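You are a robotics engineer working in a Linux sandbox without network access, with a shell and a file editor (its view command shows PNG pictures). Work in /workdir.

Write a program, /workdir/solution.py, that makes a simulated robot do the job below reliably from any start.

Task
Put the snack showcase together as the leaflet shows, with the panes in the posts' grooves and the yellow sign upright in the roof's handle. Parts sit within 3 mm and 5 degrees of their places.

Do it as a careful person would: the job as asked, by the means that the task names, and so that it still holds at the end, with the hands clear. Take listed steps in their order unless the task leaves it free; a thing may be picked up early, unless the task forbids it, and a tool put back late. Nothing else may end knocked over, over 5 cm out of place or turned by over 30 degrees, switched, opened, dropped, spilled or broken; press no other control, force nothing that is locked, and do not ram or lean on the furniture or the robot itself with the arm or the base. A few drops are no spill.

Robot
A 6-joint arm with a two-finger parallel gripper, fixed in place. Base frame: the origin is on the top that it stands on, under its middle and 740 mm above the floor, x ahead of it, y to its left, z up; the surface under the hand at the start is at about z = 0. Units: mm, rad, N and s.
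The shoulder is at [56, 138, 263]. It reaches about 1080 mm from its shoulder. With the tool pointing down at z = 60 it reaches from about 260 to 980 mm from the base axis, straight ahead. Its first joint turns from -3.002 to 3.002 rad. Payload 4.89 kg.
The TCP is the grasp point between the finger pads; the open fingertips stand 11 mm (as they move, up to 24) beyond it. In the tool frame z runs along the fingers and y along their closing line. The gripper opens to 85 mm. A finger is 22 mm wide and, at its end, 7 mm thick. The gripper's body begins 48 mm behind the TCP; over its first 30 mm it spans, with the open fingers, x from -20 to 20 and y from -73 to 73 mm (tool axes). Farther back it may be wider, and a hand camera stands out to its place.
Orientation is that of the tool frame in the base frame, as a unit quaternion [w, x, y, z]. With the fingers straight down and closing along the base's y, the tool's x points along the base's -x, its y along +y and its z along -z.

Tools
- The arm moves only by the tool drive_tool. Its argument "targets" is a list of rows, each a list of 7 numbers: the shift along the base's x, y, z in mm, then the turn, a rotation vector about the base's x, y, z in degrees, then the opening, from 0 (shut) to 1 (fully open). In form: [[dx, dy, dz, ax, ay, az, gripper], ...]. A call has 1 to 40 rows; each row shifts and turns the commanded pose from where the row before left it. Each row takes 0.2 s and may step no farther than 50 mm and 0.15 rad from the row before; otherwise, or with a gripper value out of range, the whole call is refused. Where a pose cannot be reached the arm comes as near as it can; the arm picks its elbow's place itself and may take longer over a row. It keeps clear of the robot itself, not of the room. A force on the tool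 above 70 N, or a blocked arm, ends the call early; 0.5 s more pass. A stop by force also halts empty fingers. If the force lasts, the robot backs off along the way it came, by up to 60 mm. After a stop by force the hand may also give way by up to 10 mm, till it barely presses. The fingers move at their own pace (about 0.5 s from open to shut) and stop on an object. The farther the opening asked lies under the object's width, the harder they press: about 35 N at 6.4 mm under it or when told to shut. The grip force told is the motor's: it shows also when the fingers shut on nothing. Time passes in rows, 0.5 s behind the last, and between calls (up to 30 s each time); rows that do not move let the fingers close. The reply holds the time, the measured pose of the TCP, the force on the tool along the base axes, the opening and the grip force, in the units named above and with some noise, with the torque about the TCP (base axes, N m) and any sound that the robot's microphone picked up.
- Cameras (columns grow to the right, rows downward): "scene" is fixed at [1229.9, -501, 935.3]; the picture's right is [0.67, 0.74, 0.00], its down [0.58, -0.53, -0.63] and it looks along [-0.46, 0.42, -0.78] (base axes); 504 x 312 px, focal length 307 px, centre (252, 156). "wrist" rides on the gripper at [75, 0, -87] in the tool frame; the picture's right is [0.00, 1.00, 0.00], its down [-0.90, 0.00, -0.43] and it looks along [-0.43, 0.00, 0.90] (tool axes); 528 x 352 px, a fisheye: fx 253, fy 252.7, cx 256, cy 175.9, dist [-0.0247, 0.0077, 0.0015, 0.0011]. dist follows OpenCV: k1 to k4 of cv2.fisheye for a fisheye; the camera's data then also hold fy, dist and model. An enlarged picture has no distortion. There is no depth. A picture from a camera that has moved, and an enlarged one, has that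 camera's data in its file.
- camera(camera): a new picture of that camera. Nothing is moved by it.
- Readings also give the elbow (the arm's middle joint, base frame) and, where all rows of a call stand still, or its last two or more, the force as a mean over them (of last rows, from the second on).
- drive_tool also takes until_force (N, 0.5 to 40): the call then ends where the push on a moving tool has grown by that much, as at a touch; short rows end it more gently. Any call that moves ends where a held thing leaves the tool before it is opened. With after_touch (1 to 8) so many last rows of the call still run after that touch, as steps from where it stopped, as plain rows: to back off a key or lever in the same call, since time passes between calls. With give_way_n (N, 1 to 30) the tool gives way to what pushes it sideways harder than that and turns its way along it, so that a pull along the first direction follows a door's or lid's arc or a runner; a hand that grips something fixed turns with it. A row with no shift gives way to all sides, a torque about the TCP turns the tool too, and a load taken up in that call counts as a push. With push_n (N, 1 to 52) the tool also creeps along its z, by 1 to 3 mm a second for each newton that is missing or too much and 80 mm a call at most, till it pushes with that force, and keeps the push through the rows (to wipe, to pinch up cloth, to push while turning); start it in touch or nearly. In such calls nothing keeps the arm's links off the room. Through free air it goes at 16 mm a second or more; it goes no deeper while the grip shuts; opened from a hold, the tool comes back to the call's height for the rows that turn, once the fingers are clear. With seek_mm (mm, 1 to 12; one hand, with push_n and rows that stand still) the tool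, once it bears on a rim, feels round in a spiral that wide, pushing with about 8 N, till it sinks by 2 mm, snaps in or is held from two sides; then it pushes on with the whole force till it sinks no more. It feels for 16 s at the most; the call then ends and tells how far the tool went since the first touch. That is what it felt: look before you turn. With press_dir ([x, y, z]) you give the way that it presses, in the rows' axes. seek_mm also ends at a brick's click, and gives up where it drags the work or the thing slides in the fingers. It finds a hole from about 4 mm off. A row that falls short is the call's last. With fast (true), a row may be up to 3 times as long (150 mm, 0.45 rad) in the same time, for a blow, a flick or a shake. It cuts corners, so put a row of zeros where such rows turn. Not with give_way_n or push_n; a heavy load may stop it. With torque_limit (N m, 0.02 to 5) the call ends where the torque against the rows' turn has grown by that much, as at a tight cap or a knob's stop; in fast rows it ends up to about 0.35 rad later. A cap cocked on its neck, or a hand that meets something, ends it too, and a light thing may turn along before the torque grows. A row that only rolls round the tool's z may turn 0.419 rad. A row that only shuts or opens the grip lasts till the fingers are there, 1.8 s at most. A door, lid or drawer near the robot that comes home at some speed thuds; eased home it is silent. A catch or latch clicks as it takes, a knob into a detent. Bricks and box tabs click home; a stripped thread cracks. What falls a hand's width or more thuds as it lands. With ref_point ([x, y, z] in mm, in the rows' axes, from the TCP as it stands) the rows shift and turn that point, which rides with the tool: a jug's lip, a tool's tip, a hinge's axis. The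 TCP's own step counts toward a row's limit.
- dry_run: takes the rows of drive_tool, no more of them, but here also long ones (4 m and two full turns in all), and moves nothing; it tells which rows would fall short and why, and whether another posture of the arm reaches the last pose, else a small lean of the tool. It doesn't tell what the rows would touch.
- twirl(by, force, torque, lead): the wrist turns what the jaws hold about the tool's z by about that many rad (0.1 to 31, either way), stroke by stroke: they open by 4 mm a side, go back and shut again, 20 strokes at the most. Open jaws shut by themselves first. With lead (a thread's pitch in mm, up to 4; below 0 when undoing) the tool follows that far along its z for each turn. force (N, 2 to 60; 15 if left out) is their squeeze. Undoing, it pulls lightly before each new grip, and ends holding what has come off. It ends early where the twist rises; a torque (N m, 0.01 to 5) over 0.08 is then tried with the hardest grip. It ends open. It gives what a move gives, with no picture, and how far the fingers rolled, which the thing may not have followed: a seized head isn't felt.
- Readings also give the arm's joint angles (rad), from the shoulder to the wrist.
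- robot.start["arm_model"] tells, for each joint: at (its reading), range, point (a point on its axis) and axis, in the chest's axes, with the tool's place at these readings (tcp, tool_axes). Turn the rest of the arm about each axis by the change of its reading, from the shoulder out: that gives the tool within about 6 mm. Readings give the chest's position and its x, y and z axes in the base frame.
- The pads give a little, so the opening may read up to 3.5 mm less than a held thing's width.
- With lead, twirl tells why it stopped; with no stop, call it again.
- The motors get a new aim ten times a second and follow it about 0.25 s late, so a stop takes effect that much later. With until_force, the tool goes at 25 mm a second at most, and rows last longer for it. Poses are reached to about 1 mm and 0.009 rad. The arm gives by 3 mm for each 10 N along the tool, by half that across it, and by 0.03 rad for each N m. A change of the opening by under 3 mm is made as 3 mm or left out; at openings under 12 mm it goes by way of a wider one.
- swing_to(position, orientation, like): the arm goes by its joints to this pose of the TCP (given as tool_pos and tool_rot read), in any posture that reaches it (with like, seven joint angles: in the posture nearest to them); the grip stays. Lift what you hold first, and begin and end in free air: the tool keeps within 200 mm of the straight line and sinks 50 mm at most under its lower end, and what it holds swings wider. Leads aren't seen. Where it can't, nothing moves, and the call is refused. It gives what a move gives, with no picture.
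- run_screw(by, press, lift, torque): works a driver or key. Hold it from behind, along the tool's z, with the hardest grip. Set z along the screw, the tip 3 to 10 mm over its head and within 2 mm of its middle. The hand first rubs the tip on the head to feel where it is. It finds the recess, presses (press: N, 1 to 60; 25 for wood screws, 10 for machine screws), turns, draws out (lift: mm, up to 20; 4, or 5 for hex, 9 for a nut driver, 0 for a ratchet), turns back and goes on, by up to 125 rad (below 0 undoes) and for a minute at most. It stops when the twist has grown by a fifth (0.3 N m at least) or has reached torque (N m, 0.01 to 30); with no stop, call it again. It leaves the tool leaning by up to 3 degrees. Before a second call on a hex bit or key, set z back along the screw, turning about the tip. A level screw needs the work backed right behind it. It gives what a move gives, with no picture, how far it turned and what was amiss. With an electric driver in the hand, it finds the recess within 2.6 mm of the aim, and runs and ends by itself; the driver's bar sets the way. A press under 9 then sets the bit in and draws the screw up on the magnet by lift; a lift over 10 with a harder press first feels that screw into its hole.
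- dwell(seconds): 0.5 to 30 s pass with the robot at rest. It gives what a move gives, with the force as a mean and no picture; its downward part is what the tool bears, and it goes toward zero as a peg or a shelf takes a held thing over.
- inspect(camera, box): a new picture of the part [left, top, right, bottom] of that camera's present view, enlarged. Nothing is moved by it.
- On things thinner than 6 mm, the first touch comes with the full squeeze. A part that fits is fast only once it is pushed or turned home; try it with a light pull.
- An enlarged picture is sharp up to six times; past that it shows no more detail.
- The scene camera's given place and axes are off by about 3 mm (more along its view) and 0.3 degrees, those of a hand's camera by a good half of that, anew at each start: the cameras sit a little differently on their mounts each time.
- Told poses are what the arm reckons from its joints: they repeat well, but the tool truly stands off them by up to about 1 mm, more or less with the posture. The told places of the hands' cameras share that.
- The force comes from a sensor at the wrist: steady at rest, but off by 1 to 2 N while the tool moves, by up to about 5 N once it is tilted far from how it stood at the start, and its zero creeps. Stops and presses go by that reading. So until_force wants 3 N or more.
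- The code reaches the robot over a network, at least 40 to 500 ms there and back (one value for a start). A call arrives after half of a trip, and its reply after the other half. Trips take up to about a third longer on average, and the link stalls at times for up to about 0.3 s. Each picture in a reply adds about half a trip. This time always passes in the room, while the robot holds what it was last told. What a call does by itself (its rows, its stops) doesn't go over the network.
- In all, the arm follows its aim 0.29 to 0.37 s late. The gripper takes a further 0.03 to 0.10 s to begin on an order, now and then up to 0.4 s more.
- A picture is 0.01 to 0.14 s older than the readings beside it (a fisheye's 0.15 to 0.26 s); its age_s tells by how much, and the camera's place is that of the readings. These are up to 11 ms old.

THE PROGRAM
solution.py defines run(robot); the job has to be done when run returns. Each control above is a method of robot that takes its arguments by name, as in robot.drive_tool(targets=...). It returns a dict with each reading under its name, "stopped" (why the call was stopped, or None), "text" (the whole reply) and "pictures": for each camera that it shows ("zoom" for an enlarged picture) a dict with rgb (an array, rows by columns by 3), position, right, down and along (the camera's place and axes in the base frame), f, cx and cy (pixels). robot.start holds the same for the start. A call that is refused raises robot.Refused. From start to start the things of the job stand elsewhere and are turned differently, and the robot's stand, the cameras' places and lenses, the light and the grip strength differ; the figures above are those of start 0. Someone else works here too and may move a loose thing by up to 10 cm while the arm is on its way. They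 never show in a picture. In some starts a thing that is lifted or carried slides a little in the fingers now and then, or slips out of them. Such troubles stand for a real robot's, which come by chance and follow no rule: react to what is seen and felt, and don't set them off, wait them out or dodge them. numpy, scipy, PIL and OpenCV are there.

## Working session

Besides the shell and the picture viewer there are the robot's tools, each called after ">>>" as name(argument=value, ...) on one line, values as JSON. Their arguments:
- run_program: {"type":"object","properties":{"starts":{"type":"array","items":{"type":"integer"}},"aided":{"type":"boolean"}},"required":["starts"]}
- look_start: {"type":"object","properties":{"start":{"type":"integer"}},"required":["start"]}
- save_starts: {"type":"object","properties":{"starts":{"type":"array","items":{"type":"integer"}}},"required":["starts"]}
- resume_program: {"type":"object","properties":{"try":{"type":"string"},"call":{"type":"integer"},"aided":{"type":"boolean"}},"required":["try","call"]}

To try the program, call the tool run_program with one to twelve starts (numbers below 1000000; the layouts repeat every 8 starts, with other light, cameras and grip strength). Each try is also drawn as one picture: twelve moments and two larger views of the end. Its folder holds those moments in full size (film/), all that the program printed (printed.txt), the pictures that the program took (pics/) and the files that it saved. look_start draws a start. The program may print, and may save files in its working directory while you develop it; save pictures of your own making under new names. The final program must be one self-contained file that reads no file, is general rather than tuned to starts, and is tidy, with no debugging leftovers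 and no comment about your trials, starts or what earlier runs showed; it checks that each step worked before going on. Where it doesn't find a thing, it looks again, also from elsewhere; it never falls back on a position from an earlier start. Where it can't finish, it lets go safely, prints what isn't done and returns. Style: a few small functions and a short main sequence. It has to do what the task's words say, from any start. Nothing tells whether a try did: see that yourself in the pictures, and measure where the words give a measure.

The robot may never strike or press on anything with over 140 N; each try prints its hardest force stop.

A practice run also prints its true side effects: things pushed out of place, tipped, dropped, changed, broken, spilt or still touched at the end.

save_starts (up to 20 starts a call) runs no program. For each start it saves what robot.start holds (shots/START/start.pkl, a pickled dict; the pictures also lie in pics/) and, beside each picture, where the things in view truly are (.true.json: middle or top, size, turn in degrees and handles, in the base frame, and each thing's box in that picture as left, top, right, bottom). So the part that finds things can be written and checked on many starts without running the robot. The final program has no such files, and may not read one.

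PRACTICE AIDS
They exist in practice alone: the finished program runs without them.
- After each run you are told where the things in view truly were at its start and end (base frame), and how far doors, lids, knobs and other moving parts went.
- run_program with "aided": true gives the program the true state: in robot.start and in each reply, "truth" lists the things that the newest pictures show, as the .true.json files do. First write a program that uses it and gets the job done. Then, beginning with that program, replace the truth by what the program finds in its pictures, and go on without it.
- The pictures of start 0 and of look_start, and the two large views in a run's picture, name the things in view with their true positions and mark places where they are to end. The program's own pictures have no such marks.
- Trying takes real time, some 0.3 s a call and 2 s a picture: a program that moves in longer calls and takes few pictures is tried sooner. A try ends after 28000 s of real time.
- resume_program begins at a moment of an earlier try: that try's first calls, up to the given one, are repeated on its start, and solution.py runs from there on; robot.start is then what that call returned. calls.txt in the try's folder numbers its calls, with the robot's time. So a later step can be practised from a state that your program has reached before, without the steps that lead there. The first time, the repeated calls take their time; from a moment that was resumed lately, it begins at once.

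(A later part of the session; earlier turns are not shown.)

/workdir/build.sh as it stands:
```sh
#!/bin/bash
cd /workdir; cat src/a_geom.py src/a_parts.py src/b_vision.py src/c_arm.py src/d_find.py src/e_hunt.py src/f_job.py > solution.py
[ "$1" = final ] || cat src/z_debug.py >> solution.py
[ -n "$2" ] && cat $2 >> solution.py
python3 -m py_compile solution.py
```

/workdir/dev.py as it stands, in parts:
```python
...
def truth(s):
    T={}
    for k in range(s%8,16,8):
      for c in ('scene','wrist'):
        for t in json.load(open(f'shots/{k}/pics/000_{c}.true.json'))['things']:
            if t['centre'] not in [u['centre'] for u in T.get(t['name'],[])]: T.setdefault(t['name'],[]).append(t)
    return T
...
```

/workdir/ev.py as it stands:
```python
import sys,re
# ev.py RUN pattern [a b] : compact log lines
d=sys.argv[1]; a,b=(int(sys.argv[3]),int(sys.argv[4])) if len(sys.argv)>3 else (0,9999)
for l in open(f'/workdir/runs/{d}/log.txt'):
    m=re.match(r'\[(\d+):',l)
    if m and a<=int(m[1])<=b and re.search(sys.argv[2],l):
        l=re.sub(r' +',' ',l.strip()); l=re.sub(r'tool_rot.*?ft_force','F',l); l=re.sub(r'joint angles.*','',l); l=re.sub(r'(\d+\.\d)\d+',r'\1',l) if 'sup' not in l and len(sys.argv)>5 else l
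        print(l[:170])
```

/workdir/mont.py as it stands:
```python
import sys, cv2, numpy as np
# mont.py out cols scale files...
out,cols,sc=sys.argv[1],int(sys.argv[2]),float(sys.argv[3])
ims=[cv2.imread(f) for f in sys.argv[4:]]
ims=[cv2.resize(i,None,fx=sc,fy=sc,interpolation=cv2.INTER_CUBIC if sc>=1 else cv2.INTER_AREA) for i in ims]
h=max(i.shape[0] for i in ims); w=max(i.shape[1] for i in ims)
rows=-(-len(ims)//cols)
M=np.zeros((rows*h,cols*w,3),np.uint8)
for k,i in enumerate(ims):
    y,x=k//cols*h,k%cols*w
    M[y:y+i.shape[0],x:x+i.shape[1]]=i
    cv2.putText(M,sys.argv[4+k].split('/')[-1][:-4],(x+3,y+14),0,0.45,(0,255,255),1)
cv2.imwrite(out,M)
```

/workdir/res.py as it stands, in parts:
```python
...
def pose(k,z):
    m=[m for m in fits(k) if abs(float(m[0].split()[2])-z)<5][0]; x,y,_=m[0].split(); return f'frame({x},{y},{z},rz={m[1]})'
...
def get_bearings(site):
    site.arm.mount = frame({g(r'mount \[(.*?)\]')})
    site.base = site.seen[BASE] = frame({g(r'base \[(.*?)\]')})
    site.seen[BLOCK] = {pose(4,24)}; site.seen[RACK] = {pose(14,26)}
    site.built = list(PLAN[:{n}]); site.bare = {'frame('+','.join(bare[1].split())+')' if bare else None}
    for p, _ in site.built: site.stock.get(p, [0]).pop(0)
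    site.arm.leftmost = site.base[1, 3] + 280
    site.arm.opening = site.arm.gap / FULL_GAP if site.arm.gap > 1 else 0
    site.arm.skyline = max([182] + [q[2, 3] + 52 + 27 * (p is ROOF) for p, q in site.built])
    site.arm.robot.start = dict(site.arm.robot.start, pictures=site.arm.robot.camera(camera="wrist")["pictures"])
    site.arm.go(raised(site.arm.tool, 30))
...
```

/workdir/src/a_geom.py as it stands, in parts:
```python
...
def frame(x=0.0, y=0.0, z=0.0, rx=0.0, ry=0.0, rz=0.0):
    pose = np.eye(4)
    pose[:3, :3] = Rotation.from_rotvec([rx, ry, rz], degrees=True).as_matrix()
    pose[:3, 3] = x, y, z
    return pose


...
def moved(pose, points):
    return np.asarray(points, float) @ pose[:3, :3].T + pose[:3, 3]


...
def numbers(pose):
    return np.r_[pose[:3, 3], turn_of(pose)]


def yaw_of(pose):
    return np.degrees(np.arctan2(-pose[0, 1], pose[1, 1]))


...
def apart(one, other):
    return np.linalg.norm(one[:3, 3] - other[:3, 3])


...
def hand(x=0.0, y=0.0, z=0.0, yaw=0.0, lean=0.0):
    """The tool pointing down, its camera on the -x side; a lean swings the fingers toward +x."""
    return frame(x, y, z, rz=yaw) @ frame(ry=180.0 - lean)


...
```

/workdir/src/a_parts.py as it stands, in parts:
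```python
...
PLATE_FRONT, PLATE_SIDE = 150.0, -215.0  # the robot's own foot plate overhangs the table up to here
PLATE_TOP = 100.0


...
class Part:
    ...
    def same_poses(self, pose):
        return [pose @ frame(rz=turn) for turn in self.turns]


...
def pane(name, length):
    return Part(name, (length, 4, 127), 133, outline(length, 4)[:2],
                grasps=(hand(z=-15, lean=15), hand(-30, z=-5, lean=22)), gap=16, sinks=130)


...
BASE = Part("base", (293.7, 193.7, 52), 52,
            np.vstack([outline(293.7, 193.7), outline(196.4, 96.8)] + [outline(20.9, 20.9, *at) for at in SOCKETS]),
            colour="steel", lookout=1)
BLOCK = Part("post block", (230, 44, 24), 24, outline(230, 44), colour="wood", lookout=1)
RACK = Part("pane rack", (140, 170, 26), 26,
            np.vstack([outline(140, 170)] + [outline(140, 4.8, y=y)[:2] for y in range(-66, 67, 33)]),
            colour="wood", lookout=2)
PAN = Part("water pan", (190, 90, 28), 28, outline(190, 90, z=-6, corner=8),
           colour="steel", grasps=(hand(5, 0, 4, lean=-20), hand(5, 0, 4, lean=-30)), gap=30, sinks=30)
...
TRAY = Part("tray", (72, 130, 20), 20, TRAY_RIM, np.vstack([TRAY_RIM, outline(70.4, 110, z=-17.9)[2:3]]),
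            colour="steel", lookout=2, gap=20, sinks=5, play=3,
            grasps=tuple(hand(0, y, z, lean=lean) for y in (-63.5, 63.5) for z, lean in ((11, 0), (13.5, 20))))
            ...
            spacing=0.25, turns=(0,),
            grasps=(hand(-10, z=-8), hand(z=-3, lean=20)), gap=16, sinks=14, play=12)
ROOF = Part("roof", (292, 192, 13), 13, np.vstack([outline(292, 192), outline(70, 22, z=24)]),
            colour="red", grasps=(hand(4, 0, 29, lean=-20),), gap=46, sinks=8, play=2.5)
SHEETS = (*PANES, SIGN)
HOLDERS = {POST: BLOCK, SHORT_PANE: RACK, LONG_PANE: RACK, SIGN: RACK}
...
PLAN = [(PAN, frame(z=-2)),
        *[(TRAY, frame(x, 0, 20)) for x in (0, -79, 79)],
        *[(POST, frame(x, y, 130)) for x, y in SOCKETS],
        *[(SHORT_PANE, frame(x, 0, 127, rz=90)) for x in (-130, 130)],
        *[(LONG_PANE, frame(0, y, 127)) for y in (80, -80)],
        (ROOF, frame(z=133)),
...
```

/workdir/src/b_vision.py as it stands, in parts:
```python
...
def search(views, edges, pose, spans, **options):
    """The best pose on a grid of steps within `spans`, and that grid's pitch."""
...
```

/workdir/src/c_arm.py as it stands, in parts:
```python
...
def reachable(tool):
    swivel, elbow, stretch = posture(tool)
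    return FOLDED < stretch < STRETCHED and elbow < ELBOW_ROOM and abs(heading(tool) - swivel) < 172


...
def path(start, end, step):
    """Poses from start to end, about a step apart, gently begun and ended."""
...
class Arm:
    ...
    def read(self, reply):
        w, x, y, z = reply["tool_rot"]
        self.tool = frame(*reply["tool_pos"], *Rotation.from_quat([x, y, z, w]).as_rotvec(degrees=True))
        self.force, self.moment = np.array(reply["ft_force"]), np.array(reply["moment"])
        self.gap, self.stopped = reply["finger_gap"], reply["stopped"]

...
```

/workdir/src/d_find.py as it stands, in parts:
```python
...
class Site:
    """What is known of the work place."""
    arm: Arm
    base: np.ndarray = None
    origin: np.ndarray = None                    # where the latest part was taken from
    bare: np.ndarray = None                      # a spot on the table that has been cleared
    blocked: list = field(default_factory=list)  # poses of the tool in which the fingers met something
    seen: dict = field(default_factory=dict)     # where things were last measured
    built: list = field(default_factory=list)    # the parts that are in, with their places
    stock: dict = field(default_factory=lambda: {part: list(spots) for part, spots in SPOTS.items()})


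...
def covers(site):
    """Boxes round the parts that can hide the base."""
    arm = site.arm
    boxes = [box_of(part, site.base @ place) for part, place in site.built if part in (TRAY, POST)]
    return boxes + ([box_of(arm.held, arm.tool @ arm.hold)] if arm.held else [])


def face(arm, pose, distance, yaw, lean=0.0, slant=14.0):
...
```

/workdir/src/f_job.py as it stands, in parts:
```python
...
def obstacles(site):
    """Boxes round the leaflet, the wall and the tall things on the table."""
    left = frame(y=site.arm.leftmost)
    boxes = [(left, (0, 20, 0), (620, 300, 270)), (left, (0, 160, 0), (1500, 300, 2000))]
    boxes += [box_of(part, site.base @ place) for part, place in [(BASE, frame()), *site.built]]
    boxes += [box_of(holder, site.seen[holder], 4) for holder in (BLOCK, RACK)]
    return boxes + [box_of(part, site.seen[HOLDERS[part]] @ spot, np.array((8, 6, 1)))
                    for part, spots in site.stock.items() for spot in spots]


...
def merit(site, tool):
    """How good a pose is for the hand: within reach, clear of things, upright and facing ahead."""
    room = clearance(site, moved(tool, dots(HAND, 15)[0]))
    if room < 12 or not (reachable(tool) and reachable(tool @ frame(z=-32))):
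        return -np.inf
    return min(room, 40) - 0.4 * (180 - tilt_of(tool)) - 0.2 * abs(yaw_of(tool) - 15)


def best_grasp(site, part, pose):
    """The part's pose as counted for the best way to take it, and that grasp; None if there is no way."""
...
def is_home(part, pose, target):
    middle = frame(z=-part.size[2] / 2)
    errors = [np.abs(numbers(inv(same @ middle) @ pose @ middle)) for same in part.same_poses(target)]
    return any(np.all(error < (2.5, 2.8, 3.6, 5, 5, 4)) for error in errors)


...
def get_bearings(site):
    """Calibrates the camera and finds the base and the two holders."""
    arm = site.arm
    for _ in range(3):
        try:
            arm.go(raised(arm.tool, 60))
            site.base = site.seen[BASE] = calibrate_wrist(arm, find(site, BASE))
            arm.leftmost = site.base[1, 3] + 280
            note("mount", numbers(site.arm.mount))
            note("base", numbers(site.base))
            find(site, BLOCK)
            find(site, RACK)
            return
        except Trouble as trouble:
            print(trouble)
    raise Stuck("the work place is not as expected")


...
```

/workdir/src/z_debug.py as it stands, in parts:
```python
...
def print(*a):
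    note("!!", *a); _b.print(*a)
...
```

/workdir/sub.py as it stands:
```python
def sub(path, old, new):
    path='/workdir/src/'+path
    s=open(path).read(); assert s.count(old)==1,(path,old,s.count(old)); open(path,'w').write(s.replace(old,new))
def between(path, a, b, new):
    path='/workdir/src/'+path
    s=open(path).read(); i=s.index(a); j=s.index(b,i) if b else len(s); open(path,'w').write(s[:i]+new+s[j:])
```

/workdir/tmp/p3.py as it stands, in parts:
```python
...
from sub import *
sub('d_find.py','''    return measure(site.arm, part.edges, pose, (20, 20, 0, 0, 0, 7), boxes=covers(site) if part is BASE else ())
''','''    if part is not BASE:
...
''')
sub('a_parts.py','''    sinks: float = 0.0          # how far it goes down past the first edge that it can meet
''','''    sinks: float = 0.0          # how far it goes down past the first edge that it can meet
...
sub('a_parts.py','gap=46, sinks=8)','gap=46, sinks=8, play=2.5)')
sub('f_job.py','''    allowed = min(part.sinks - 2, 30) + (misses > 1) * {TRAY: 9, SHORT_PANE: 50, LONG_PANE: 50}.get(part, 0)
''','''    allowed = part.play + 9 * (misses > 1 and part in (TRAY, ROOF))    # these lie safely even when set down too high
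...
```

>>> run_program(starts=[68,69,70,71,72,73,74,75])

```text
start 68: the program ran to its end; ended at 907 s after 486 calls; force stops 0; side effects: none; picture: runs/029_start68/film.png
truly, at the start (base frame, mm): showcase base middle [592.0, -176.0, 29.0], turned -9.0 degrees; water pan middle [298.0, -34.0, 14.0], turned -6.0 degrees; snack tray middle [816.0, -262.0, 10.0], turned -5.0 degrees; snack tray middle [915.0, -306.0, 10.0], turned 1.0 degrees; snack tray middle [1040.0, -283.0, 10.0], turned 22.0 degrees; corner post middle [576.0, 28.0, 84.0], turned -3.0 degrees; corner post middle [636.0, 25.0, 84.0], turned -3.0 degrees; corner post middle [696.0, 21.0, 84.0], turned -3.0 degrees; corner post middle [756.0, 18.0, 84.0], turned -3.0 degrees; short pane middle [917.0, -45.0, 70.0], turned -19.0 degrees; short pane middle [927.0, -14.0, 70.0], turned -19.0 degrees; long pane middle [938.0, 18.0, 70.0], turned -19.0 degrees; long pane middle [948.0, 49.0, 70.0], turned -19.0 degrees; showcase roof middle [254.0, -238.0, 20.0], turned 6.0 degrees; snack sign middle [906.0, -78.0, 36.0], turned -19.0 degrees
truly, at the end (base frame, mm): showcase base middle [592.0, -176.0, 29.0], turned -9.0 degrees; snack tray middle [593.0, -176.0, 62.0], turned -9.0 degrees; snack tray middle [515.0, -164.0, 62.0], turned -9.0 degrees; snack tray middle [672.0, -188.0, 62.0], turned -8.0 degrees; corner post middle [733.0, -117.0, 102.0], turned -9.0 degrees; corner post middle [452.0, -236.0, 102.0], turned -8.0 degrees; corner post middle [709.0, -275.0, 102.0], turned -9.0 degrees; short pane middle [722.0, -195.0, 116.0], turned 81.0 degrees; long pane middle [582.0, -255.0, 116.0], turned -9.0 degrees; showcase roof middle [591.0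, -176.0, 192.0], turned -9.0 degrees; snack sign middle [592.0, -176.0, 228.0], turned -9.0 degrees; post block middle [666.0, 23.0, 12.0], turned -3.0 degrees
the showcase is together

start 69: the program ran to its end; ended at 687 s after 418 calls; force stops 0; side effects: none; picture: runs/029_start69/film.png
truly, at the start (base frame, mm): showcase base middle [605.0, -151.0, 29.0], turned 4.0 degrees; water pan middle [283.0, -17.0, 14.0], turned 0.0 degrees; snack tray middle [822.0, -222.0, 10.0], turned -9.0 degrees; snack tray middle [926.0, -222.0, 10.0], turned 1.0 degrees; snack tray middle [1054.0, -192.0, 10.0], turned -1.0 degrees; corner post middle [450.0, 43.0, 84.0], turned -12.0 degrees; corner post middle [508.0, 30.0, 84.0], turned -12.0 degrees; corner post middle [567.0, 18.0, 84.0], turned -12.0 degrees; corner post middle [626.0, 6.0, 84.0], turned -12.0 degrees; short pane middle [937.0, -17.0, 70.0], turned 14.0 degrees; short pane middle [929.0, 15.0, 70.0], turned 14.0 degrees; long pane middle [921.0, 47.0, 70.0], turned 14.0 degrees; long pane middle [914.0, 79.0, 70.0], turned 14.0 degrees; showcase roof middle [243.0, -205.0, 20.0], turned 4.0 degrees; snack sign middle [945.0, -51.0, 36.0], turned 14.0 degrees; post block middle [538.0, 24.0, 12.0], turned -12.0 degrees
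truly, at the end (base frame, mm): showcase base middle [605.0, -151.0, 29.0], turned 4.0 degrees; water pan middle [606.0, -151.0, 36.0], turned 5.0 degrees; snack tray middle [606.0, -150.0, 62.0], turned 4.0 degrees; snack tray middle [528.0, -156.0, 62.0], turned 4.0 degrees; snack tray middle [685.0, -145.0, 62.0], turned 4.0 degrees; corner post middle [470.0, -81.0, 102.0], turned 4.0 degrees; corner post middle [729.0, -62.0, 102.0], turned 4.0 degrees; corner post middle [481.0, -240.0, 102.0], turned 4.0 degrees; corner post middle [741.0, -221.0, 102.0], turned 4.0 degrees; short pane middle [476.0, -160.0, 116.0], turned 94.0 degrees; short pane middle [735.0, -141.0, 116.0], turned 94.0 degrees; long pane middle [869.0, -87.0, 48.0], turned 0.0 degrees; long pane middle [914.0, 79.0, 70.0], turned 14.0 degrees; showcase roof middle [243.0, -205.0, 20.0], turned 4.0 degrees; snack sign middle [982.0, -44.0, 36.0], turned 14.0 degrees; post block middle [538.0, 25.0, 12.0], turned -12.0 degrees
long pane: it slipped out of the fingers
long pane: no long pane is to be seen
no long pane is to be seen; not done: long pane, long pane, roof, sign

start 70: the program ran to its end; ended at 891 s after 509 calls; force stops 0; side effects: none; picture: runs/029_start70/film.png
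truly, at the start (base frame, mm): showcase base middle [604.0, -165.0, 29.0], turned 4.0 degrees; water pan middle [295.0, -12.0, 14.0], turned 19.0 degrees; snack tray middle [819.0, -289.0, 10.0], turned 6.0 degrees; snack tray middle [927.0, -295.0, 10.0], turned -6.0 degrees; snack tray middle [1055.0, -252.0, 10.0], turned -13.0 degrees; corner post middle [446.0, -16.0, 84.0], turned 7.0 degrees; corner post middle [506.0, -9.0, 84.0], turned 7.0 degrees; corner post middle [565.0, -2.0, 84.0], turned 7.0 degrees; corner post middle [625.0, 5.0, 84.0], turned 7.0 degrees; short pane middle [860.0, -37.0, 70.0], turned -25.0 degrees; short pane middle [874.0, -7.0, 70.0], turned -25.0 degrees; long pane middle [888.0, 23.0, 70.0], turned -25.0 degrees; long pane middle [901.0, 53.0, 70.0], turned -25.0 degrees; showcase roof middle [283.0, -220.0, 20.0], turned 0.0 degrees; snack sign middle [846.0, -69.0, 36.0], turned -25.0 degrees; leaflet middle [319.0, 198.0, 133.0], turned 0.0 degrees
truly, at the end (base frame, mm): showcase base middle [604.0, -165.0, 29.0], turned 4.0 degrees; snack tray middle [605.0, -164.0, 65.0], turned 4.0 degrees; snack tray middle [527.0, -170.0, 62.0], turned 4.0 degrees; snack tray middle [685.0, -158.0, 62.0], turned 4.0 degrees; corner post middle [728.0, -75.0, 102.0], turned 4.0 degrees; corner post middle [480.0, -254.0, 102.0], turned 5.0 degrees; corner post middle [740.0, -235.0, 102.0], turned 4.0 degrees; short pane middle [734.0, -155.0, 116.0], turned 94.0 degrees; long pane middle [600.0, -84.0, 116.0], turned 4.0 degrees; long pane middle [611.0, -244.0, 116.0], turned 4.0 degrees; showcase roof middle [604.0, -165.0, 192.0], turned 4.0 degrees; snack sign middle [605.0, -164.0, 228.0], turned 4.0 degrees; post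 block middle [535.0, -5.0, 12.0], turned 7.0 degrees
roof: it is no longer where it was
the showcase is together

start 71: the program ran to its end; ended at 814 s after 483 calls; force stops 0; side effects: none; picture: runs/029_start71/film.png
truly, at the start (base frame, mm): showcase base middle [596.0, -165.0, 29.0], turned -9.0 degrees; water pan middle [247.0, -17.0, 14.0], turned -21.0 degrees; snack tray middle [822.0, -174.0, 10.0], turned -2.0 degrees; snack tray middle [920.0, -222.0, 10.0], turned 6.0 degrees; snack tray middle [1079.0, -201.0, 10.0], turned 12.0 degrees; corner post middle [522.0, 20.0, 84.0], turned 8.0 degrees; corner post middle [582.0, 28.0, 84.0], turned 8.0 degrees; corner post middle [641.0, 36.0, 84.0], turned 8.0 degrees; corner post middle [701.0, 45.0, 84.0], turned 8.0 degrees; short pane middle [913.0, 29.0, 70.0], turned 35.0 degrees; short pane middle [894.0, 56.0, 70.0], turned 35.0 degrees; long pane middle [875.0, 83.0, 70.0], turned 35.0 degrees; long pane middle [856.0, 110.0, 70.0], turned 35.0 degrees; showcase roof middle [266.0, -212.0, 20.0], turned 1.0 degrees; snack sign middle [933.0, 0.0, 36.0], turned 35.0 degrees; post block middle [611.0, 32.0, 12.0], turned 8.0 degrees
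truly, at the end (base frame, mm): showcase base middle [596.0, -165.0, 29.0], turned -9.0 degrees; snack tray middle [674.0, -177.0, 62.0], turned -9.0 degrees; corner post middle [736.0, -107.0, 102.0], turned -9.0 degrees; corner post middle [454.0, -223.0, 102.0], turned -9.0 degrees; corner post middle [711.0, -264.0, 102.0], turned -9.0 degrees; short pane middle [724.0, -186.0, 116.0], turned 81.0 degrees; long pane middle [609.0, -86.0, 116.0], turned -9.0 degrees; long pane middle [583.0, -244.0, 116.0], turned -10.0 degrees; showcase roof middle [595.0, -164.0, 192.0], turned -9.0 degrees; snack sign middle [596.0, -164.0, 228.0], turned -9.0 degrees; post block middle [611.0, 32.0, 12.0], turned 8.0 degrees
the showcase is together

start 72: the program ran to its end; ended at 220 s after 159 calls; force stops 0; side effects: none; picture: runs/029_start72/film.png
truly, at the start (base frame, mm): showcase base middle [602.0, -120.0, 29.0], turned -2.0 degrees; water pan middle [397.0, 60.0, 14.0], turned 1.0 degrees; snack tray middle [831.0, -203.0, 10.0], turned 0.0 degrees; snack tray middle [925.0, -163.0, 10.0], turned 3.0 degrees; snack tray middle [1075.0, -171.0, 10.0], turned -12.0 degrees; corner post middle [606.0, 34.0, 84.0], turned -1.0 degrees; corner post middle [666.0, 32.0, 84.0], turned -1.0 degrees; corner post middle [726.0, 31.0, 84.0], turned -1.0 degrees; corner post middle [786.0, 29.0, 84.0], turned -1.0 degrees; short pane middle [939.0, 37.0, 70.0], turned -26.0 degrees; short pane middle [953.0, 66.0, 70.0], turned -26.0 degrees; long pane middle [968.0, 96.0, 70.0], turned -26.0 degrees; long pane middle [982.0, 126.0, 70.0], turned -26.0 degrees; showcase roof middle [271.0, -141.0, 20.0], turned -6.0 degrees; snack sign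 middle [923.0, 6.0, 36.0], turned -26.0 degrees
truly, at the end (base frame, mm): showcase base middle [602.0, -120.0, 29.0], turned -2.0 degrees; water pan middle [459.0, 124.0, 14.0], turned 7.0 degrees; snack tray middle [831.0, -203.0, 10.0], turned 0.0 degrees; snack tray middle [925.0, -163.0, 10.0], turned 3.0 degrees; snack tray middle [1075.0, -171.0, 10.0], turned -12.0 degrees; corner post middle [606.0, 34.0, 84.0], turned -1.0 degrees; corner post middle [666.0, 32.0, 84.0], turned -1.0 degrees; corner post middle [726.0, 31.0, 84.0], turned -1.0 degrees; corner post middle [786.0, 29.0, 84.0], turned -1.0 degrees; short pane middle [939.0, 37.0, 70.0], turned -26.0 degrees; short pane middle [953.0, 66.0, 70.0], turned -26.0 degrees; long pane middle [968.0, 96.0, 70.0], turned -26.0 degrees; long pane middle [982.0, 126.0, 70.0], turned -26.0 degrees; showcase roof middle [271.0, -141.0, 20.0], turned -6.0 degrees; snack sign middle [923.0, 6.0, 36.0], turned -26.0 degrees; post block middle [696.0, 32.0, 12.0], turned -1.0 degrees
water pan: it is no longer where it was
water pan: the hand cannot get at it
water pan: the hand cannot get at it
water pan: the hand cannot get at it
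water pan: the hand cannot get at it
water pan: the hand cannot get at it
water pan: the hand cannot get at it
water pan: the hand cannot get at it
water pan: the hand cannot get at it
water pan: the hand cannot get at it
water pan: the hand cannot get at it
water pan: the hand cannot get at it
water pan: the hand cannot get at it
water pan: the hand cannot get at it
water pan: the hand cannot get at it
water pan: the hand cannot get at it
the water pan does not go in; not done: water pan, tray, tray, tray, post, post, post, post, short pane, short pane, long pane, long pane, roof, sign

start 73: the program ran to its end; ended at 843 s after 473 calls; force stops 0; side effects: none; picture: runs/029_start73/film.png
truly, at the start (base frame, mm): showcase base middle [599.0, -116.0, 29.0], turned 2.0 degrees; water pan middle [268.0, -2.0, 14.0], turned 15.0 degrees; snack tray middle [811.0, -232.0, 10.0], turned 6.0 degrees; snack tray middle [917.0, -243.0, 10.0], turned -5.0 degrees; snack tray middle [1079.0, -191.0, 10.0], turned 19.0 degrees; corner post middle [475.0, 49.0, 84.0], turned 1.0 degrees; corner post middle [535.0, 50.0, 84.0], turned 1.0 degrees; corner post middle [595.0, 51.0, 84.0], turned 1.0 degrees; corner post middle [655.0, 53.0, 84.0], turned 1.0 degrees; short pane middle [890.0, -72.0, 70.0], turned -3.0 degrees; short pane middle [892.0, -39.0, 70.0], turned -3.0 degrees; long pane middle [894.0, -6.0, 70.0], turned -3.0 degrees; long pane middle [896.0, 27.0, 70.0], turned -3.0 degrees; showcase roof middle [261.0, -189.0, 20.0], turned 2.0 degrees; snack sign middle [888.0, -107.0, 36.0], turned -3.0 degrees; leaflet middle [376.0, 244.0, 133.0], turned -2.0 degrees
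truly, at the end (base frame, mm): showcase base middle [599.0, -116.0, 29.0], turned 2.0 degrees; snack tray middle [600.0, -116.0, 62.0], turned 1.0 degrees; snack tray middle [521.0, -118.0, 62.0], turned 1.0 degrees; snack tray middle [679.0, -113.0, 62.0], turned 2.0 degrees; corner post middle [727.0, -32.0, 102.0], turned 1.0 degrees; corner post middle [472.0, -199.0, 102.0], turned 2.0 degrees; corner post middle [732.0, -192.0, 102.0], turned 2.0 degrees; short pane middle [729.0, -112.0, 116.0], turned 92.0 degrees; long pane middle [601.0, -195.0, 116.0], turned 1.0 degrees; showcase roof middle [599.0, -116.0, 192.0], turned 2.0 degrees; snack sign middle [599.0, -116.0, 228.0], turned 2.0 degrees
the showcase is together

start 74: the program ran to its end; ended at 1026 s after 475 calls; force stops 0; side effects: none; picture: runs/029_start74/film.png
truly, at the start (base frame, mm): showcase base middle [600.0, -129.0, 29.0], turned 9.0 degrees; water pan middle [262.0, -13.0, 14.0], turned 1.0 degrees; snack tray middle [827.0, -242.0, 10.0], turned 0.0 degrees; snack tray middle [932.0, -235.0, 10.0], turned 1.0 degrees; snack tray middle [1067.0, -223.0, 10.0], turned -11.0 degrees; corner post middle [541.0, 53.0, 84.0], turned -4.0 degrees; corner post middle [601.0, 49.0, 84.0], turned -4.0 degrees; corner post middle [661.0, 46.0, 84.0], turned -4.0 degrees; corner post middle [721.0, 42.0, 84.0], turned -4.0 degrees; short pane middle [958.0, -54.0, 70.0], turned -9.0 degrees; short pane middle [963.0, -22.0, 70.0], turned -9.0 degrees; long pane middle [968.0, 11.0, 70.0], turned -9.0 degrees; long pane middle [973.0, 44.0, 70.0], turned -9.0 degrees; showcase roof middle [271.0, -183.0, 20.0], turned 2.0 degrees; snack sign middle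 [953.0, -89.0, 36.0], turned -9.0 degrees
truly, at the end (base frame, mm): showcase base middle [600.0, -129.0, 29.0], turned 9.0 degrees; snack tray middle [600.0, -128.0, 62.0], turned 9.0 degrees; snack tray middle [523.0, -141.0, 62.0], turned 9.0 degrees; snack tray middle [678.0, -116.0, 62.0], turned 10.0 degrees; corner post middle [715.0, -29.0, 102.0], turned 9.0 degrees; corner post middle [485.0, -229.0, 102.0], turned 9.0 degrees; corner post middle [741.0, -187.0, 102.0], turned 9.0 degrees; short pane middle [472.0, -149.0, 116.0], turned 99.0 degrees; short pane middle [728.0, -108.0, 116.0], turned 99.0 degrees; long pane middle [614.0, -208.0, 116.0], turned 9.0 degrees; showcase roof middle [600.0, -129.0, 192.0], turned 9.0 degrees; snack sign middle [600.0, -129.0, 228.0], turned 9.0 degrees; post block middle [631.0, 48.0, 12.0], turned -4.0 degrees
the showcase is together

start 75: the program ran to its end; ended at 975 s after 503 calls; force stops 0; side effects: none; picture: runs/029_start75/film.png
truly, at the start (base frame, mm): showcase base middle [613.0, -68.0, 29.0], turned 0.0 degrees; water pan middle [319.0, 50.0, 14.0], turned 6.0 degrees; snack tray middle [816.0, -170.0, 10.0], turned 1.0 degrees; snack tray middle [916.0, -184.0, 10.0], turned -4.0 degrees; snack tray middle [1031.0, -201.0, 10.0], turned -8.0 degrees; corner post middle [578.0, 91.0, 84.0], turned 1.0 degrees; corner post middle [638.0, 93.0, 84.0], turned 1.0 degrees; corner post middle [698.0, 94.0, 84.0], turned 1.0 degrees; corner post middle [758.0, 95.0, 84.0], turned 1.0 degrees; short pane middle [943.0, 21.0, 70.0], turned -31.0 degrees; short pane middle [959.0, 49.0, 70.0], turned -31.0 degrees; long pane middle [976.0, 78.0, 70.0], turned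 -31.0 degrees; long pane middle [993.0, 106.0, 70.0], turned -31.0 degrees; showcase roof middle [254.0, -162.0, 20.0], turned 0.0 degrees; snack sign middle [925.0, -9.0, 36.0], turned -31.0 degrees
truly, at the end (base frame, mm): showcase base middle [613.0, -68.0, 29.0], turned 0.0 degrees; snack tray middle [613.0, -68.0, 62.0], turned -1.0 degrees; snack tray middle [533.0, -67.0, 62.0], turned -1.0 degrees; snack tray middle [691.0, -68.0, 62.0], turned -180.0 degrees; corner post middle [743.0, 12.0, 102.0], turned 0.0 degrees; corner post middle [482.0, -147.0, 102.0], turned -1.0 degrees; corner post middle [742.0, -148.0, 102.0], turned 0.0 degrees; short pane middle [483.0, -66.0, 116.0], turned 90.0 degrees; short pane middle [742.0, -68.0, 116.0], turned 90.0 degrees; long pane middle [613.0, 12.0, 116.0], turned 0.0 degrees; long pane middle [612.0, -148.0, 116.0], turned 0.0 degrees; showcase roof middle [613.0, -68.0, 192.0], turned 0.0 degrees; snack sign middle [612.0, -68.0, 228.0], turned 0.0 degrees
short pane: it has missed a groove
the showcase is together
```

```bash
cd /workdir; python3 ev.py 029_start70 'see tray|lower tray|hold tray|grab tray|!!' | cut -c1-140; echo; python3 ev.py 029_start69 'long pane|reply|n=14| at ' 340 420 | cut -c1-150; echo;  python3 ev.py 029_start75 'square|regrip|touch|short pane' | cut -c1-130; cat > tmp/t.py <<'EOF'
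exec(open('dev.py').read())
import os
a=sorted(glob.glob('runs/029_start69/pics/*_scene.png'))[1]; b=sorted(glob.glob('runs/029_start72/pics/*_scene.png'))[-1]
aw=a.replace('scene','wrist').replace(a[-13:-10],'%03d'%(int(a[-13:-10])-1)); bw=sorted(glob.glob('runs/029_start72/pics/*_wrist.png'))[-1]
os.system(f'python3 mont.py tmp/m.png 2 1.5 {a} {aw} {b} {bw}')
EOF
python3 tmp/t.py
```

```text
[82:136] grab tray 2.9 [ 0.2 -0.2 1.3]
[87:142] hold tray [ 1.3 0.05 -0.02 0.04 0.56 -0.31] 0.96
[90:148] lower tray True [ 0.64 -0.41 0.39 0.07 0.23 -0.42] [ 0.1 -0.6 1.7] [ 0.16 -0.01 0.01]
[102:162] see tray [-0.23 0.93 2.81 -0.67 -3.43 -0.81] 0.85
[116:189] grab tray 2.9 [ 0.5 -0.9 0.7]
[121:196] hold tray [ 0.18 0.12 -0.07 0.43 0.47 -0.22] 0.91
[127:206] lower tray True [ 0.2 0.04 0.03 0.3 -0.02 0.34] [0.8 0. 1.2] [-0.03 0.09 -0.01]
[139:221] see tray [ 1.14 0.9 0.64 -0.03 -1.55 0.19] 0.94
[170:298] grab tray 2.9 [ 0.8 -0.1 1.2]
[175:305] hold tray [ 0.39 0.01 -0.12 0.27 0.31 -0.29] 0.93
[179:312] lower tray True [ 0.76 -0.31 0.07 0.18 0.04 -0.06] [ 0.5 -0.5 1. ] [ 0.05 0.07 -0.01]
[191:327] see tray [ 1.31 0.48 0.6 -0.13 0.37 -0.24] 0.92
[431:758] !! roof: it is no longer where it was
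[507:888] !! the showcase is together

[352:606] fit52 n=14 [929.74 14.81 26.34] 13.65 d [-0.12 0.05 0.34 0.2 0.12 -0.02] sup 0.94
[355:609] see long pane [-0. 3.88 -0.06 -1.75 -0. 0. ] 1.0
[355:609] grasp long pane [921.03 50.65 132.94 -1.74 -0.21 13.65] [ 0. 0. -15. 0. 165. 0.]
[361:622] grab long pane 4.1 [0.7 0.4 0.2]
[363:625] reply: t: 625.4 | tool_pos: [906.5, 45.1, 309.7] | F: [0.5, 0.3, -0.1] | moment: [-0.04, 0.04, 0.0] | finger_gap: 0.0 | gripper_force: 27.6 
[363:625] !! long pane: it slipped out of the fingers
[363:625] at [906.5 45.1 309.7] gap 0.0 F [ 0.5 0.3 -0.1] stopped in row 7: the held thing left the tool; the commanded pose is now the measured one
[380:643] see long pane [-0. 5.1 -0.1 -2.3 0. -0. ] 0.24
[389:654] see long pane [ 0. 1.81 -0.01 -0.82 -0. -0. ] 0.21
[389:654] !! long pane: no long pane is to be seen
[389:654] at [922.11 113.43 223.05] gap 85.3 F [-0.1 -0.2 0.4] None
[407:672] see long pane [-0. 10.58 -0.44 -4.78 -0. 0. ] 0.26
[416:682] see long pane [ 0. 1.03 -0. -0.46 -0. -0. ] 0.21
[416:682] !! no long pane is to be seen; not done: long pane, long pane, roof, sign

[295:530] see short pane [-0. 3.8 -0.06 -1.72 -0. -0. ] 0.96
[295:530] grasp short pane [943.92 22.19 132.94 -1.67 0.46 -30.64] [ 0. 0. -15. 0. 165. 0.]
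[303:547] grab short pane 4.0 [-0.5 0.5 -0.3]
[311:564] side touch -14.5 [0.3 0.1 0.1]
[312:566] rock touch [ 19.48 -0.08 140.19 -0.26 13.52 0.11]
[312:566] !! short pane: it has missed a groove
[318:585] square [ -9.07 -0.5 -29.51 0.24 -0.39 0.08] [-0.6 1. 0.2] [-0.16 -0.23 -0.02] [ 916.14 -170. 127. 0. -0. 0. ]
[321:590] regrip [0.26 0.4 0.08 0.36 0.08 0.07] [-0.1 0.1 0.4] 4.0
[334:627] lower short pane True [ 1.8 0.03 6.75 -0.2 0.18 -0.05] [ 0.8 -1.2 -0.1] [-0.3 0.06 0.06]
[340:635] see short pane [-0. 0.31 -0. -0.14 0. 0. ] 0.88
[346:646] see short pane [ 0. 4.25 -0.07 -1.92 -0. 0. ] 0.94
[346:646] grasp short pane [960.52 50.8 132.93 -1.87 0.51 -30.53] [ 0. 0. -15. 0. 165. 0.]
[352:660] grab short pane 4.0 [-0.6 0.5 -0.2]
[362:692] lower short pane True [ 0.69 0.06 0.04 0.04 -0.22 -0.02] [0.3 0.8 1.3] [-0.16 0.02 0.03]
[368:701] see short pane [-0. 0.84 -0. -0.38 0. -0. ] 0.98
```

View /workdir/tmp/m.png

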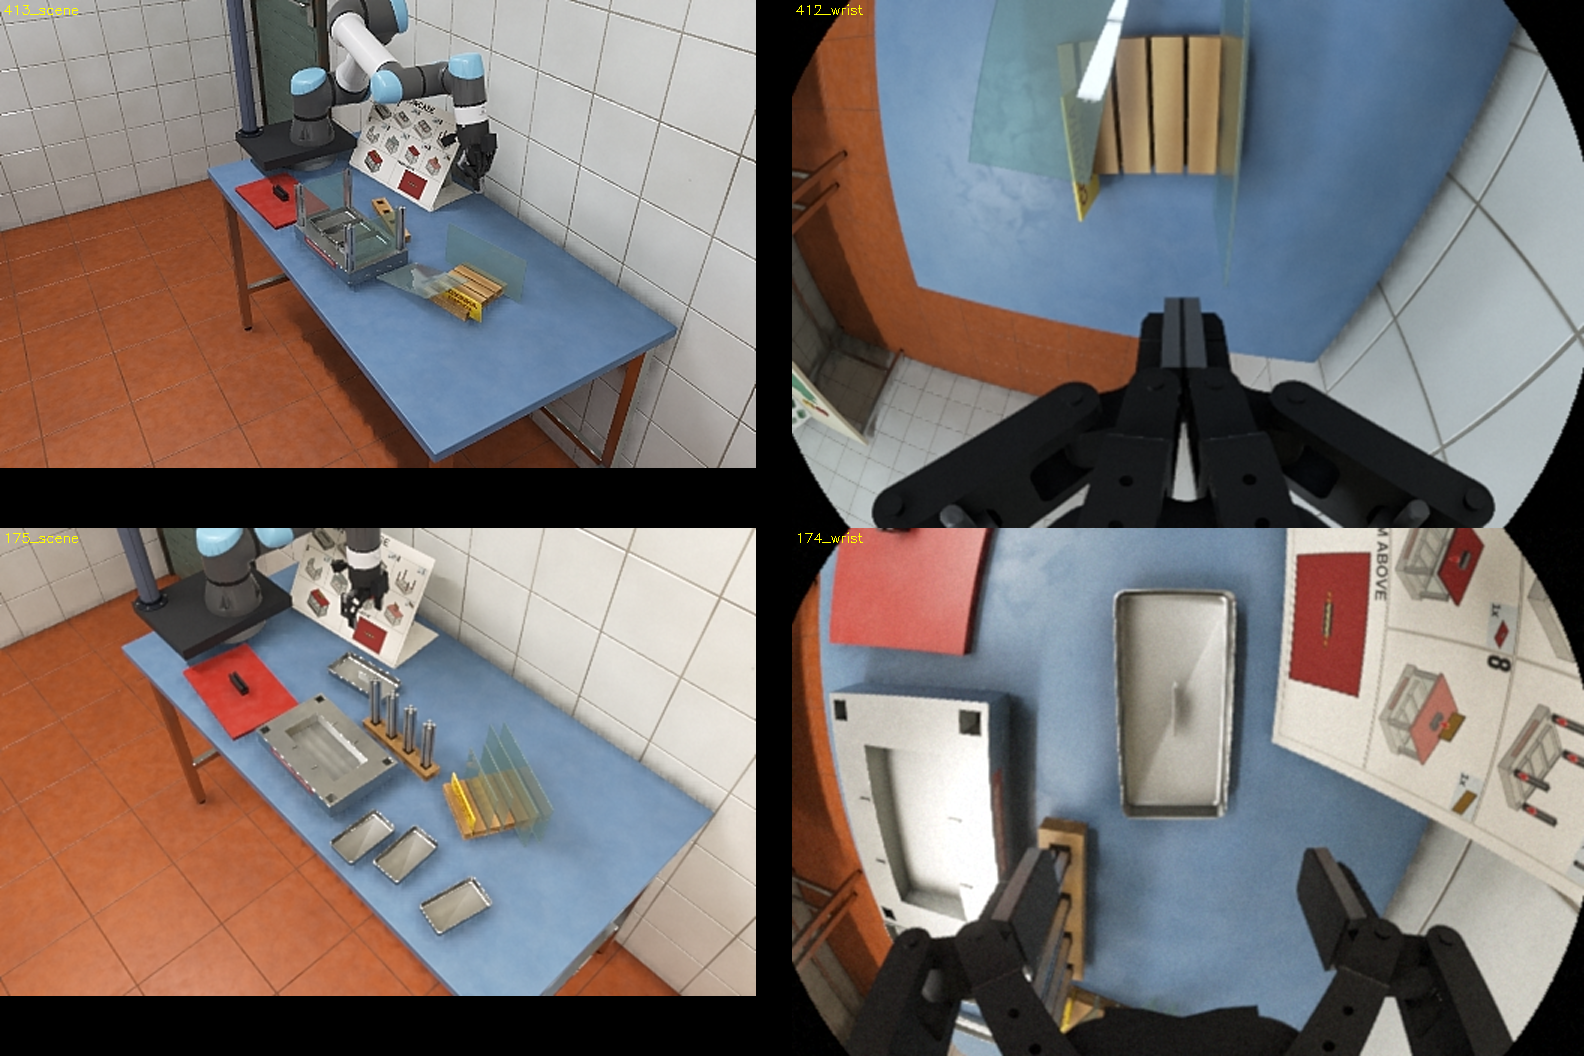

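```bash
cd /workdir && python3 - <<'EOF'
import sys; sys.path.insert(0,'/workdir')
from sub import *
sub('a_parts.py','gap=20, sinks=5, play=3,','gap=20, sinks=5, play=1.9,')
sub('f_job.py','(2.5, 2.8, 3.6, 5, 5, 4)','(2.5, 2.8, min(part.play, 3.6), 5, 5, 4)')
EOF
cat > tmp/t.py <<'EOF'
exec(open('dev.py').read())
names=set()
for s in range(8):
    T=truth(s); names|=set(T); b=T['showcase base'][0]['centre']; p=T['water pan'][0]['centre']
    L=T.get('leaflet',[None])[0]
    print(s,b[:2],p[:2],L and (L['centre'],L['size'],L['yaw'],L['tilt']))
print(names)
EOF
python3 tmp/t.py; grep -rhao 'leaflet middle[^;]*' runs/*/*.txt | sort | uniq | head
```

```text
0 [602.0, -119.0] [397.0, 60.0] None
1 [599.0, -116.0] [268.0, -2.0] ([376.0, 244.0, 133.0], [420.0, 193.0, 265.0], -2.0, 0)
2 [600.0, -129.0] [262.0, -13.0] ([318.0, 222.0, 133.0], [420.0, 193.0, 265.0], -6.0, 0)
3 [613.0, -68.0] [319.0, 50.0] None
4 [592.0, -176.0] [298.0, -34.0] None
5 [605.0, -151.0] [283.0, -17.0] None
6 [604.0, -165.0] [295.0, -12.0] None
7 [596.0, -165.0] [247.0, -17.0] None
{'showcase roof', 'leaflet', 'showcase base', 'corner post', 'post block', 'snack tray', 'long pane', 'water pan', 'short pane', 'snack sign'}
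```

```bash
cd /workdir && python3 - <<'EOF'
import sys; sys.path.insert(0,'/workdir')
from sub import *
sub('f_job.py','''    left = frame(y=site.arm.leftmost)
    boxes = [(left, (0, 20, 0), (620, 300, 270)), (left, (0, 160, 0), (1500, 300, 2000))]
''','''    boxes = [(frame(y=site.leaflet), (0, 0, 0), (LEAFLET_END, 300, 270)),
             (frame(y=site.arm.leftmost), (0, 160, 0), (1500, 300, 2000))]
''')
sub('f_job.py','''    arm = site.arm
    choice = best_grasp(site, part, pose)
''','''    arm = site.arm
    if pose[0, 3] < LEAFLET_END:    # the leaflet stands behind whatever lies there, and leans away from it
        site.leaflet = max(site.leaflet, moved(pose, part.corners)[:, 1].max() + 45)
    choice = best_grasp(site, part, pose)
''')
sub('f_job.py','arm.leftmost = site.base[1, 3] + 280\n','arm.leftmost, site.leaflet = site.base[1, 3] + (280, 300)\n')
sub('d_find.py','''    origin: np.ndarray = None ''','''    leaflet: float = 130.0                       # the y up to which the hand has room in front of the leaflet
    origin: np.ndarray = None ''')
sub('a_parts.py','PLATE_TOP = 100.0','PLATE_TOP = 100.0\nLEAFLET_END = 620.0                      # the leaflet stands on the left, between the robot and this x')
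s=open('/workdir/res.py').read().replace('site.arm.leftmost = site.base[1, 3] + 280','site.arm.leftmost, site.leaflet = site.base[1, 3] + (280, 300)'); open('/workdir/res.py','w').write(s)
EOF
cat > tmp/t.py <<'EOF'
import re,glob
n=0
for d in sorted(glob.glob('runs/01[789]_*')+glob.glob('runs/02[579]_*')):
    try: L=open(d+'/log.txt').read().splitlines()
    except: continue
    n+=1
    for i,l in enumerate(L):
        if '!!' in l and 'slipped' in l:
            g=[x for x in L[:i] if ' grasp ' in x or ' grab ' in x][-2:]
            at=next((x for x in L[i:i+2] if ' at ' in x),'')
            gp=re.search(r'grasp .*?\[(.*?)\]',' '.join(g)); a=re.search(r'at \[(.*?)\]',at); r=re.search(r'row (\d+)',at)
            print(d[5:8],d[-2:],re.search(r'!! (.*?):',l)[1] if ':' in l[12:] else l, [round(float(x)) for x in gp[1].split()[:3]] if gp else '', [round(float(x)) for x in a[1].split()] if a else '', r and r[1], re.match(r'\[(\d+)',l)[1], g and re.match(r'\[(\d+)',g[-1])[1])
print(n)
EOF
python3 tmp/t.py
```

```text
017 21 short pane  [937, -19, 274] 5 274 272
017 23 tray  [819, -238, 167] 4 57 55
017 26 tray  [826, -304, 182] 5 58 56
017 28 water pan  [304, -35, 175] 5 31 29
017 29 tray  [610, -215, 90] 9 64 53
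017 30 tray  [919, -358, 63] 3 80 79
017 31 water pan  [371, -64, 248] 8 30 28
018 34 tray  [827, -307, 160] 4 56 54
018 37 tray  [706, -212, 230] 16 115 113
018 43 post  [744, 12, 209] 4 156 151
025 52 roof [255, -238, 13] [389, -276, 245] 9 359 357
025 54 sign [845, -70, 66] [836, -66, 145] 3 373 371
025 56 water pan [397, 62, 28] [402, 61, 227] 7 38 36
027 61 water pan [284, -17, 28] [289, -17, 62] 3 33 32
027 62 water pan [296, -10, 28] [610, -163, 76] 7 38 31
027 64 tray [925, -162, 20] [659, -196, 120] 12 88 86
027 65 tray [917, -245, 20] [886, -300, 118] 4 90 88
029 69 long pane [921, 51, 133] [906, 45, 310] 7 363 361
55
```

```bash
cd /workdir && python3 ev.py 029_start72 '!!' | head -2; python3 res.py 029_start72 0 && echo 'def debug_plan(site): return PLAN[:1]' >> tmp/r.py && ./build.sh dev tmp/r.py
```

```text
[41:67] !! water pan: it is no longer where it was
[54:86] !! water pan: the hand cannot get at it
```

>>> resume_program(try="029_start72", call=45)

```text
start 72: the program ran to its end; ended at 136 s after 39 calls; force stops 0; side effects: none; picture: runs/030_start72/film.png
truly, at the start (base frame, mm): showcase base middle [602.0, -120.0, 29.0], turned -2.0 degrees; water pan middle [397.0, 60.0, 14.0], turned 1.0 degrees; snack tray middle [831.0, -203.0, 10.0], turned 0.0 degrees; snack tray middle [925.0, -163.0, 10.0], turned 3.0 degrees; snack tray middle [1075.0, -171.0, 10.0], turned -12.0 degrees; corner post middle [606.0, 34.0, 84.0], turned -1.0 degrees; corner post middle [666.0, 32.0, 84.0], turned -1.0 degrees; corner post middle [726.0, 31.0, 84.0], turned -1.0 degrees; corner post middle [786.0, 29.0, 84.0], turned -1.0 degrees; short pane middle [939.0, 37.0, 70.0], turned -26.0 degrees; short pane middle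 [953.0, 66.0, 70.0], turned -26.0 degrees; long pane middle [968.0, 96.0, 70.0], turned -26.0 degrees; long pane middle [982.0, 126.0, 70.0], turned -26.0 degrees; showcase roof middle [271.0, -141.0, 20.0], turned -6.0 degrees; snack sign middle [923.0, 6.0, 36.0], turned -26.0 degrees
truly, at the end (base frame, mm): showcase base middle [602.0, -120.0, 29.0], turned -2.0 degrees; water pan middle [603.0, -120.0, 36.0], turned -2.0 degrees; snack tray middle [831.0, -203.0, 10.0], turned 0.0 degrees; snack tray middle [925.0, -163.0, 10.0], turned 3.0 degrees; snack tray middle [1075.0, -171.0, 10.0], turned -12.0 degrees; corner post middle [606.0, 34.0, 84.0], turned -1.0 degrees; corner post middle [666.0, 32.0, 84.0], turned -1.0 degrees; corner post middle [726.0, 31.0, 84.0], turned -1.0 degrees; corner post middle [786.0, 29.0, 84.0], turned -1.0 degrees; short pane middle [939.0, 37.0, 70.0], turned -26.0 degrees; short pane middle [953.0, 66.0, 70.0], turned -26.0 degrees; long pane middle [968.0, 96.0, 70.0], turned -26.0 degrees; long pane middle [982.0, 126.0, 70.0], turned -26.0 degrees; showcase roof middle [271.0, -141.0, 20.0], turned -6.0 degrees; snack sign middle [923.0, 6.0, 36.0], turned -26.0 degrees; post block middle [696.0, 32.0, 12.0], turned -1.0 degrees
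the showcase is together
```

```bash
cd /workdir && cat > tmp/mc.py <<'EOF'
exec(open('dev.py').read())
import types
edge=[-290,-346,-342,-281,-389,-332,-390,-330]; foot=[215,148,126,172,90,110,102,100]
rng=np.random.default_rng(1)
def rect(p,size,m=0): return ((p[0,3],p[1,3]),(size[0]+m,size[1]+m),yaw_of(p))
def hit(a,b): return cv2.rotatedRectangleIntersection(a,b)[0]!=0
tot={}
for s in range(8):
    T=truth(s); P=lambda t,z: frame(*t['centre'][:2],z,rz=t['yaw'])
    base=P(T['showcase base'][0],52); block=P(T['post block'][0],24); sg=T['snack sign'][0]; rack=P(sg,26)@frame(y=66)
    tr=[]; [tr.append(P(t,20)) for t in sorted(T['snack tray'],key=lambda t:t['centre'][0]) if all(apart(P(t,20),u)>20 for u in tr)]
    things=[(PAN,P(T['water pan'][0],28),0),*[(TRAY,t,1+i) for i,t in enumerate(tr)],(BLOCK,block,4),(RACK,rack,8),(ROOF,P(T['showcase roof'][0],13),12)]
    for part,pose,first in things:
        bad=n=0; ex=None
        for _ in range(60):
            a=rng.uniform(0,6.28); r=rng.uniform(55,100)
            q=frame(pose[0,3]+r*np.cos(a),pose[1,3]+r*np.sin(a),pose[2,3],rz=yaw_of(pose)+rng.uniform(-10,10))
            size=lambda p:(250,170) if p is RACK else p.size
            others=[rect(base,BASE.size)]+[rect(o,size(p)) for p,o,f in things if o is not pose and (f>first or p in(BLOCK,RACK))]+[((330,foot[s]+96),(420,193),0),((0,0),(230,230),0)]
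            if any(hit(rect(q,size(part),16),o) for o in others) or moved(q,part.corners)[:,1].min()<edge[s]: continue
            n+=1
            site=Site(types.SimpleNamespace(leftmost=base[1,3]+280,held=None)); site.leaflet=base[1,3]+300; site.base=base
            site.seen={BLOCK:q if part is BLOCK else block,RACK:q if part is RACK else rack}
            for k,(p,place) in enumerate(PLAN):
                g=None
                if p is part and k==first: g=q
                elif HOLDERS.get(p) is part: g=q@site.stock[p][0]
                if g is not None:
                    if g[0,3]<LEAFLET_END: site.leaflet=max(site.leaflet,moved(g,p.corners)[:,1].max()+45)
                    if best_grasp(site,p,g) is None and not (p is TRAY and np.hypot(*g[:2,3])>850):
                        bad+=1; ex=(p.name,k,numbers(g)[[0,1,5]].round()); break
                site.built.append((p,place)); site.stock.get(p,[0]).pop(0)
        t=tot.setdefault(part.name,[0,0]); t[0]+=bad; t[1]+=n
        if bad: print(s,part.name,bad,'/',n,ex)
print(tot)
EOF
python3 tmp/mc.py
```

```text
0 pane rack 5 / 39 ('long pane', 11, array([1061.,  141.,  -32.]))
2 pane rack 1 / 55 ('long pane', 11, array([1083.,   42.,  -18.]))
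3 pane rack 10 / 36 ('long pane', 11, array([1063.,  148.,  -34.]))
4 roof 1 / 8 ('roof', 12, array([ 158., -238.,   15.]))
5 pane rack 1 / 45 ('sign', 13, array([1052.,  -66.,   22.]))
5 roof 1 / 2 ('roof', 12, array([ 171., -214.,    7.]))
6 pane rack 2 / 38 ('sign', 13, array([790., -11., -24.]))
{'water pan': [0, 125], 'tray': [0, 492], 'post block': [0, 143], 'pane rack': [19, 316], 'roof': [2, 37]}
```

```bash
cd /workdir && python3 - <<'EOF'
import sys; sys.path.insert(0,'/workdir')
from sub import *
sub('a_parts.py','''                grasps=(hand(z=-15, lean=15), hand(-30, z=-5, lean=22)), gap=16, sinks=130)''','''                grasps=(hand(z=-15, lean=15), hand(-30, z=-5, lean=22), hand(z=-10, yaw=180, lean=-38)),
                gap=16, sinks=130)''')
sub('a_parts.py','''            grasps=(hand(-10, z=-8), hand(z=-3, lean=20)), gap=16''','''            grasps=(hand(-10, z=-8), hand(z=-3, lean=20), hand(z=-8, yaw=180), hand(z=-6, yaw=180, lean=-35)),
            gap=16''')
s=open('/workdir/tmp/mc.py').read()
s=s.replace("if best_grasp(site,p,g) is None and","ch=best_grasp(site,p,g)\n                    if ch is not None and p in SHEETS:\n                        r=[i for i,x in enumerate(p.grasps) if x is ch[1]][0]; tot.setdefault((p.name,r),[0,0])[1]+=1\n                        tot[(p.name,r)][0]+=not any(reachable(base@q2@ch[1]) and np.isfinite(merit(site,base@q2@ch[1])) for q2 in p.same_poses(place))\n                    if ch is None and")
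open('/workdir/tmp/mc.py','w').write(s)
EOF
python3 tmp/mc.py
```

```text
0 pane rack 4 / 39 ('long pane', 11, array([1061.,  141.,  -32.]))
3 pane rack 7 / 36 ('long pane', 11, array([1063.,  148.,  -34.]))
4 roof 1 / 8 ('roof', 12, array([ 158., -238.,   15.]))
5 roof 1 / 2 ('roof', 12, array([ 171., -214.,    7.]))
{'water pan': [0, 125], 'tray': [0, 492], 'post block': [0, 143], ('short pane', 0): [0, 593], ('short pane', 1): [0, 39], ('long pane', 1): [0, 74], ('sign', 0): [0, 211], ('sign', 1): [0, 91], ('long pane', 0): [0, 539], ('long pane', 2): [0, 8], 'pane rack': [11, 316], 'roof': [2, 37], ('sign', 3): [0, 2], ('sign', 2): [0, 1]}
```

```bash
cd /workdir && ./build.sh dev && cp solution.py tmp/sol_031.py
```

```text
(no output)
```

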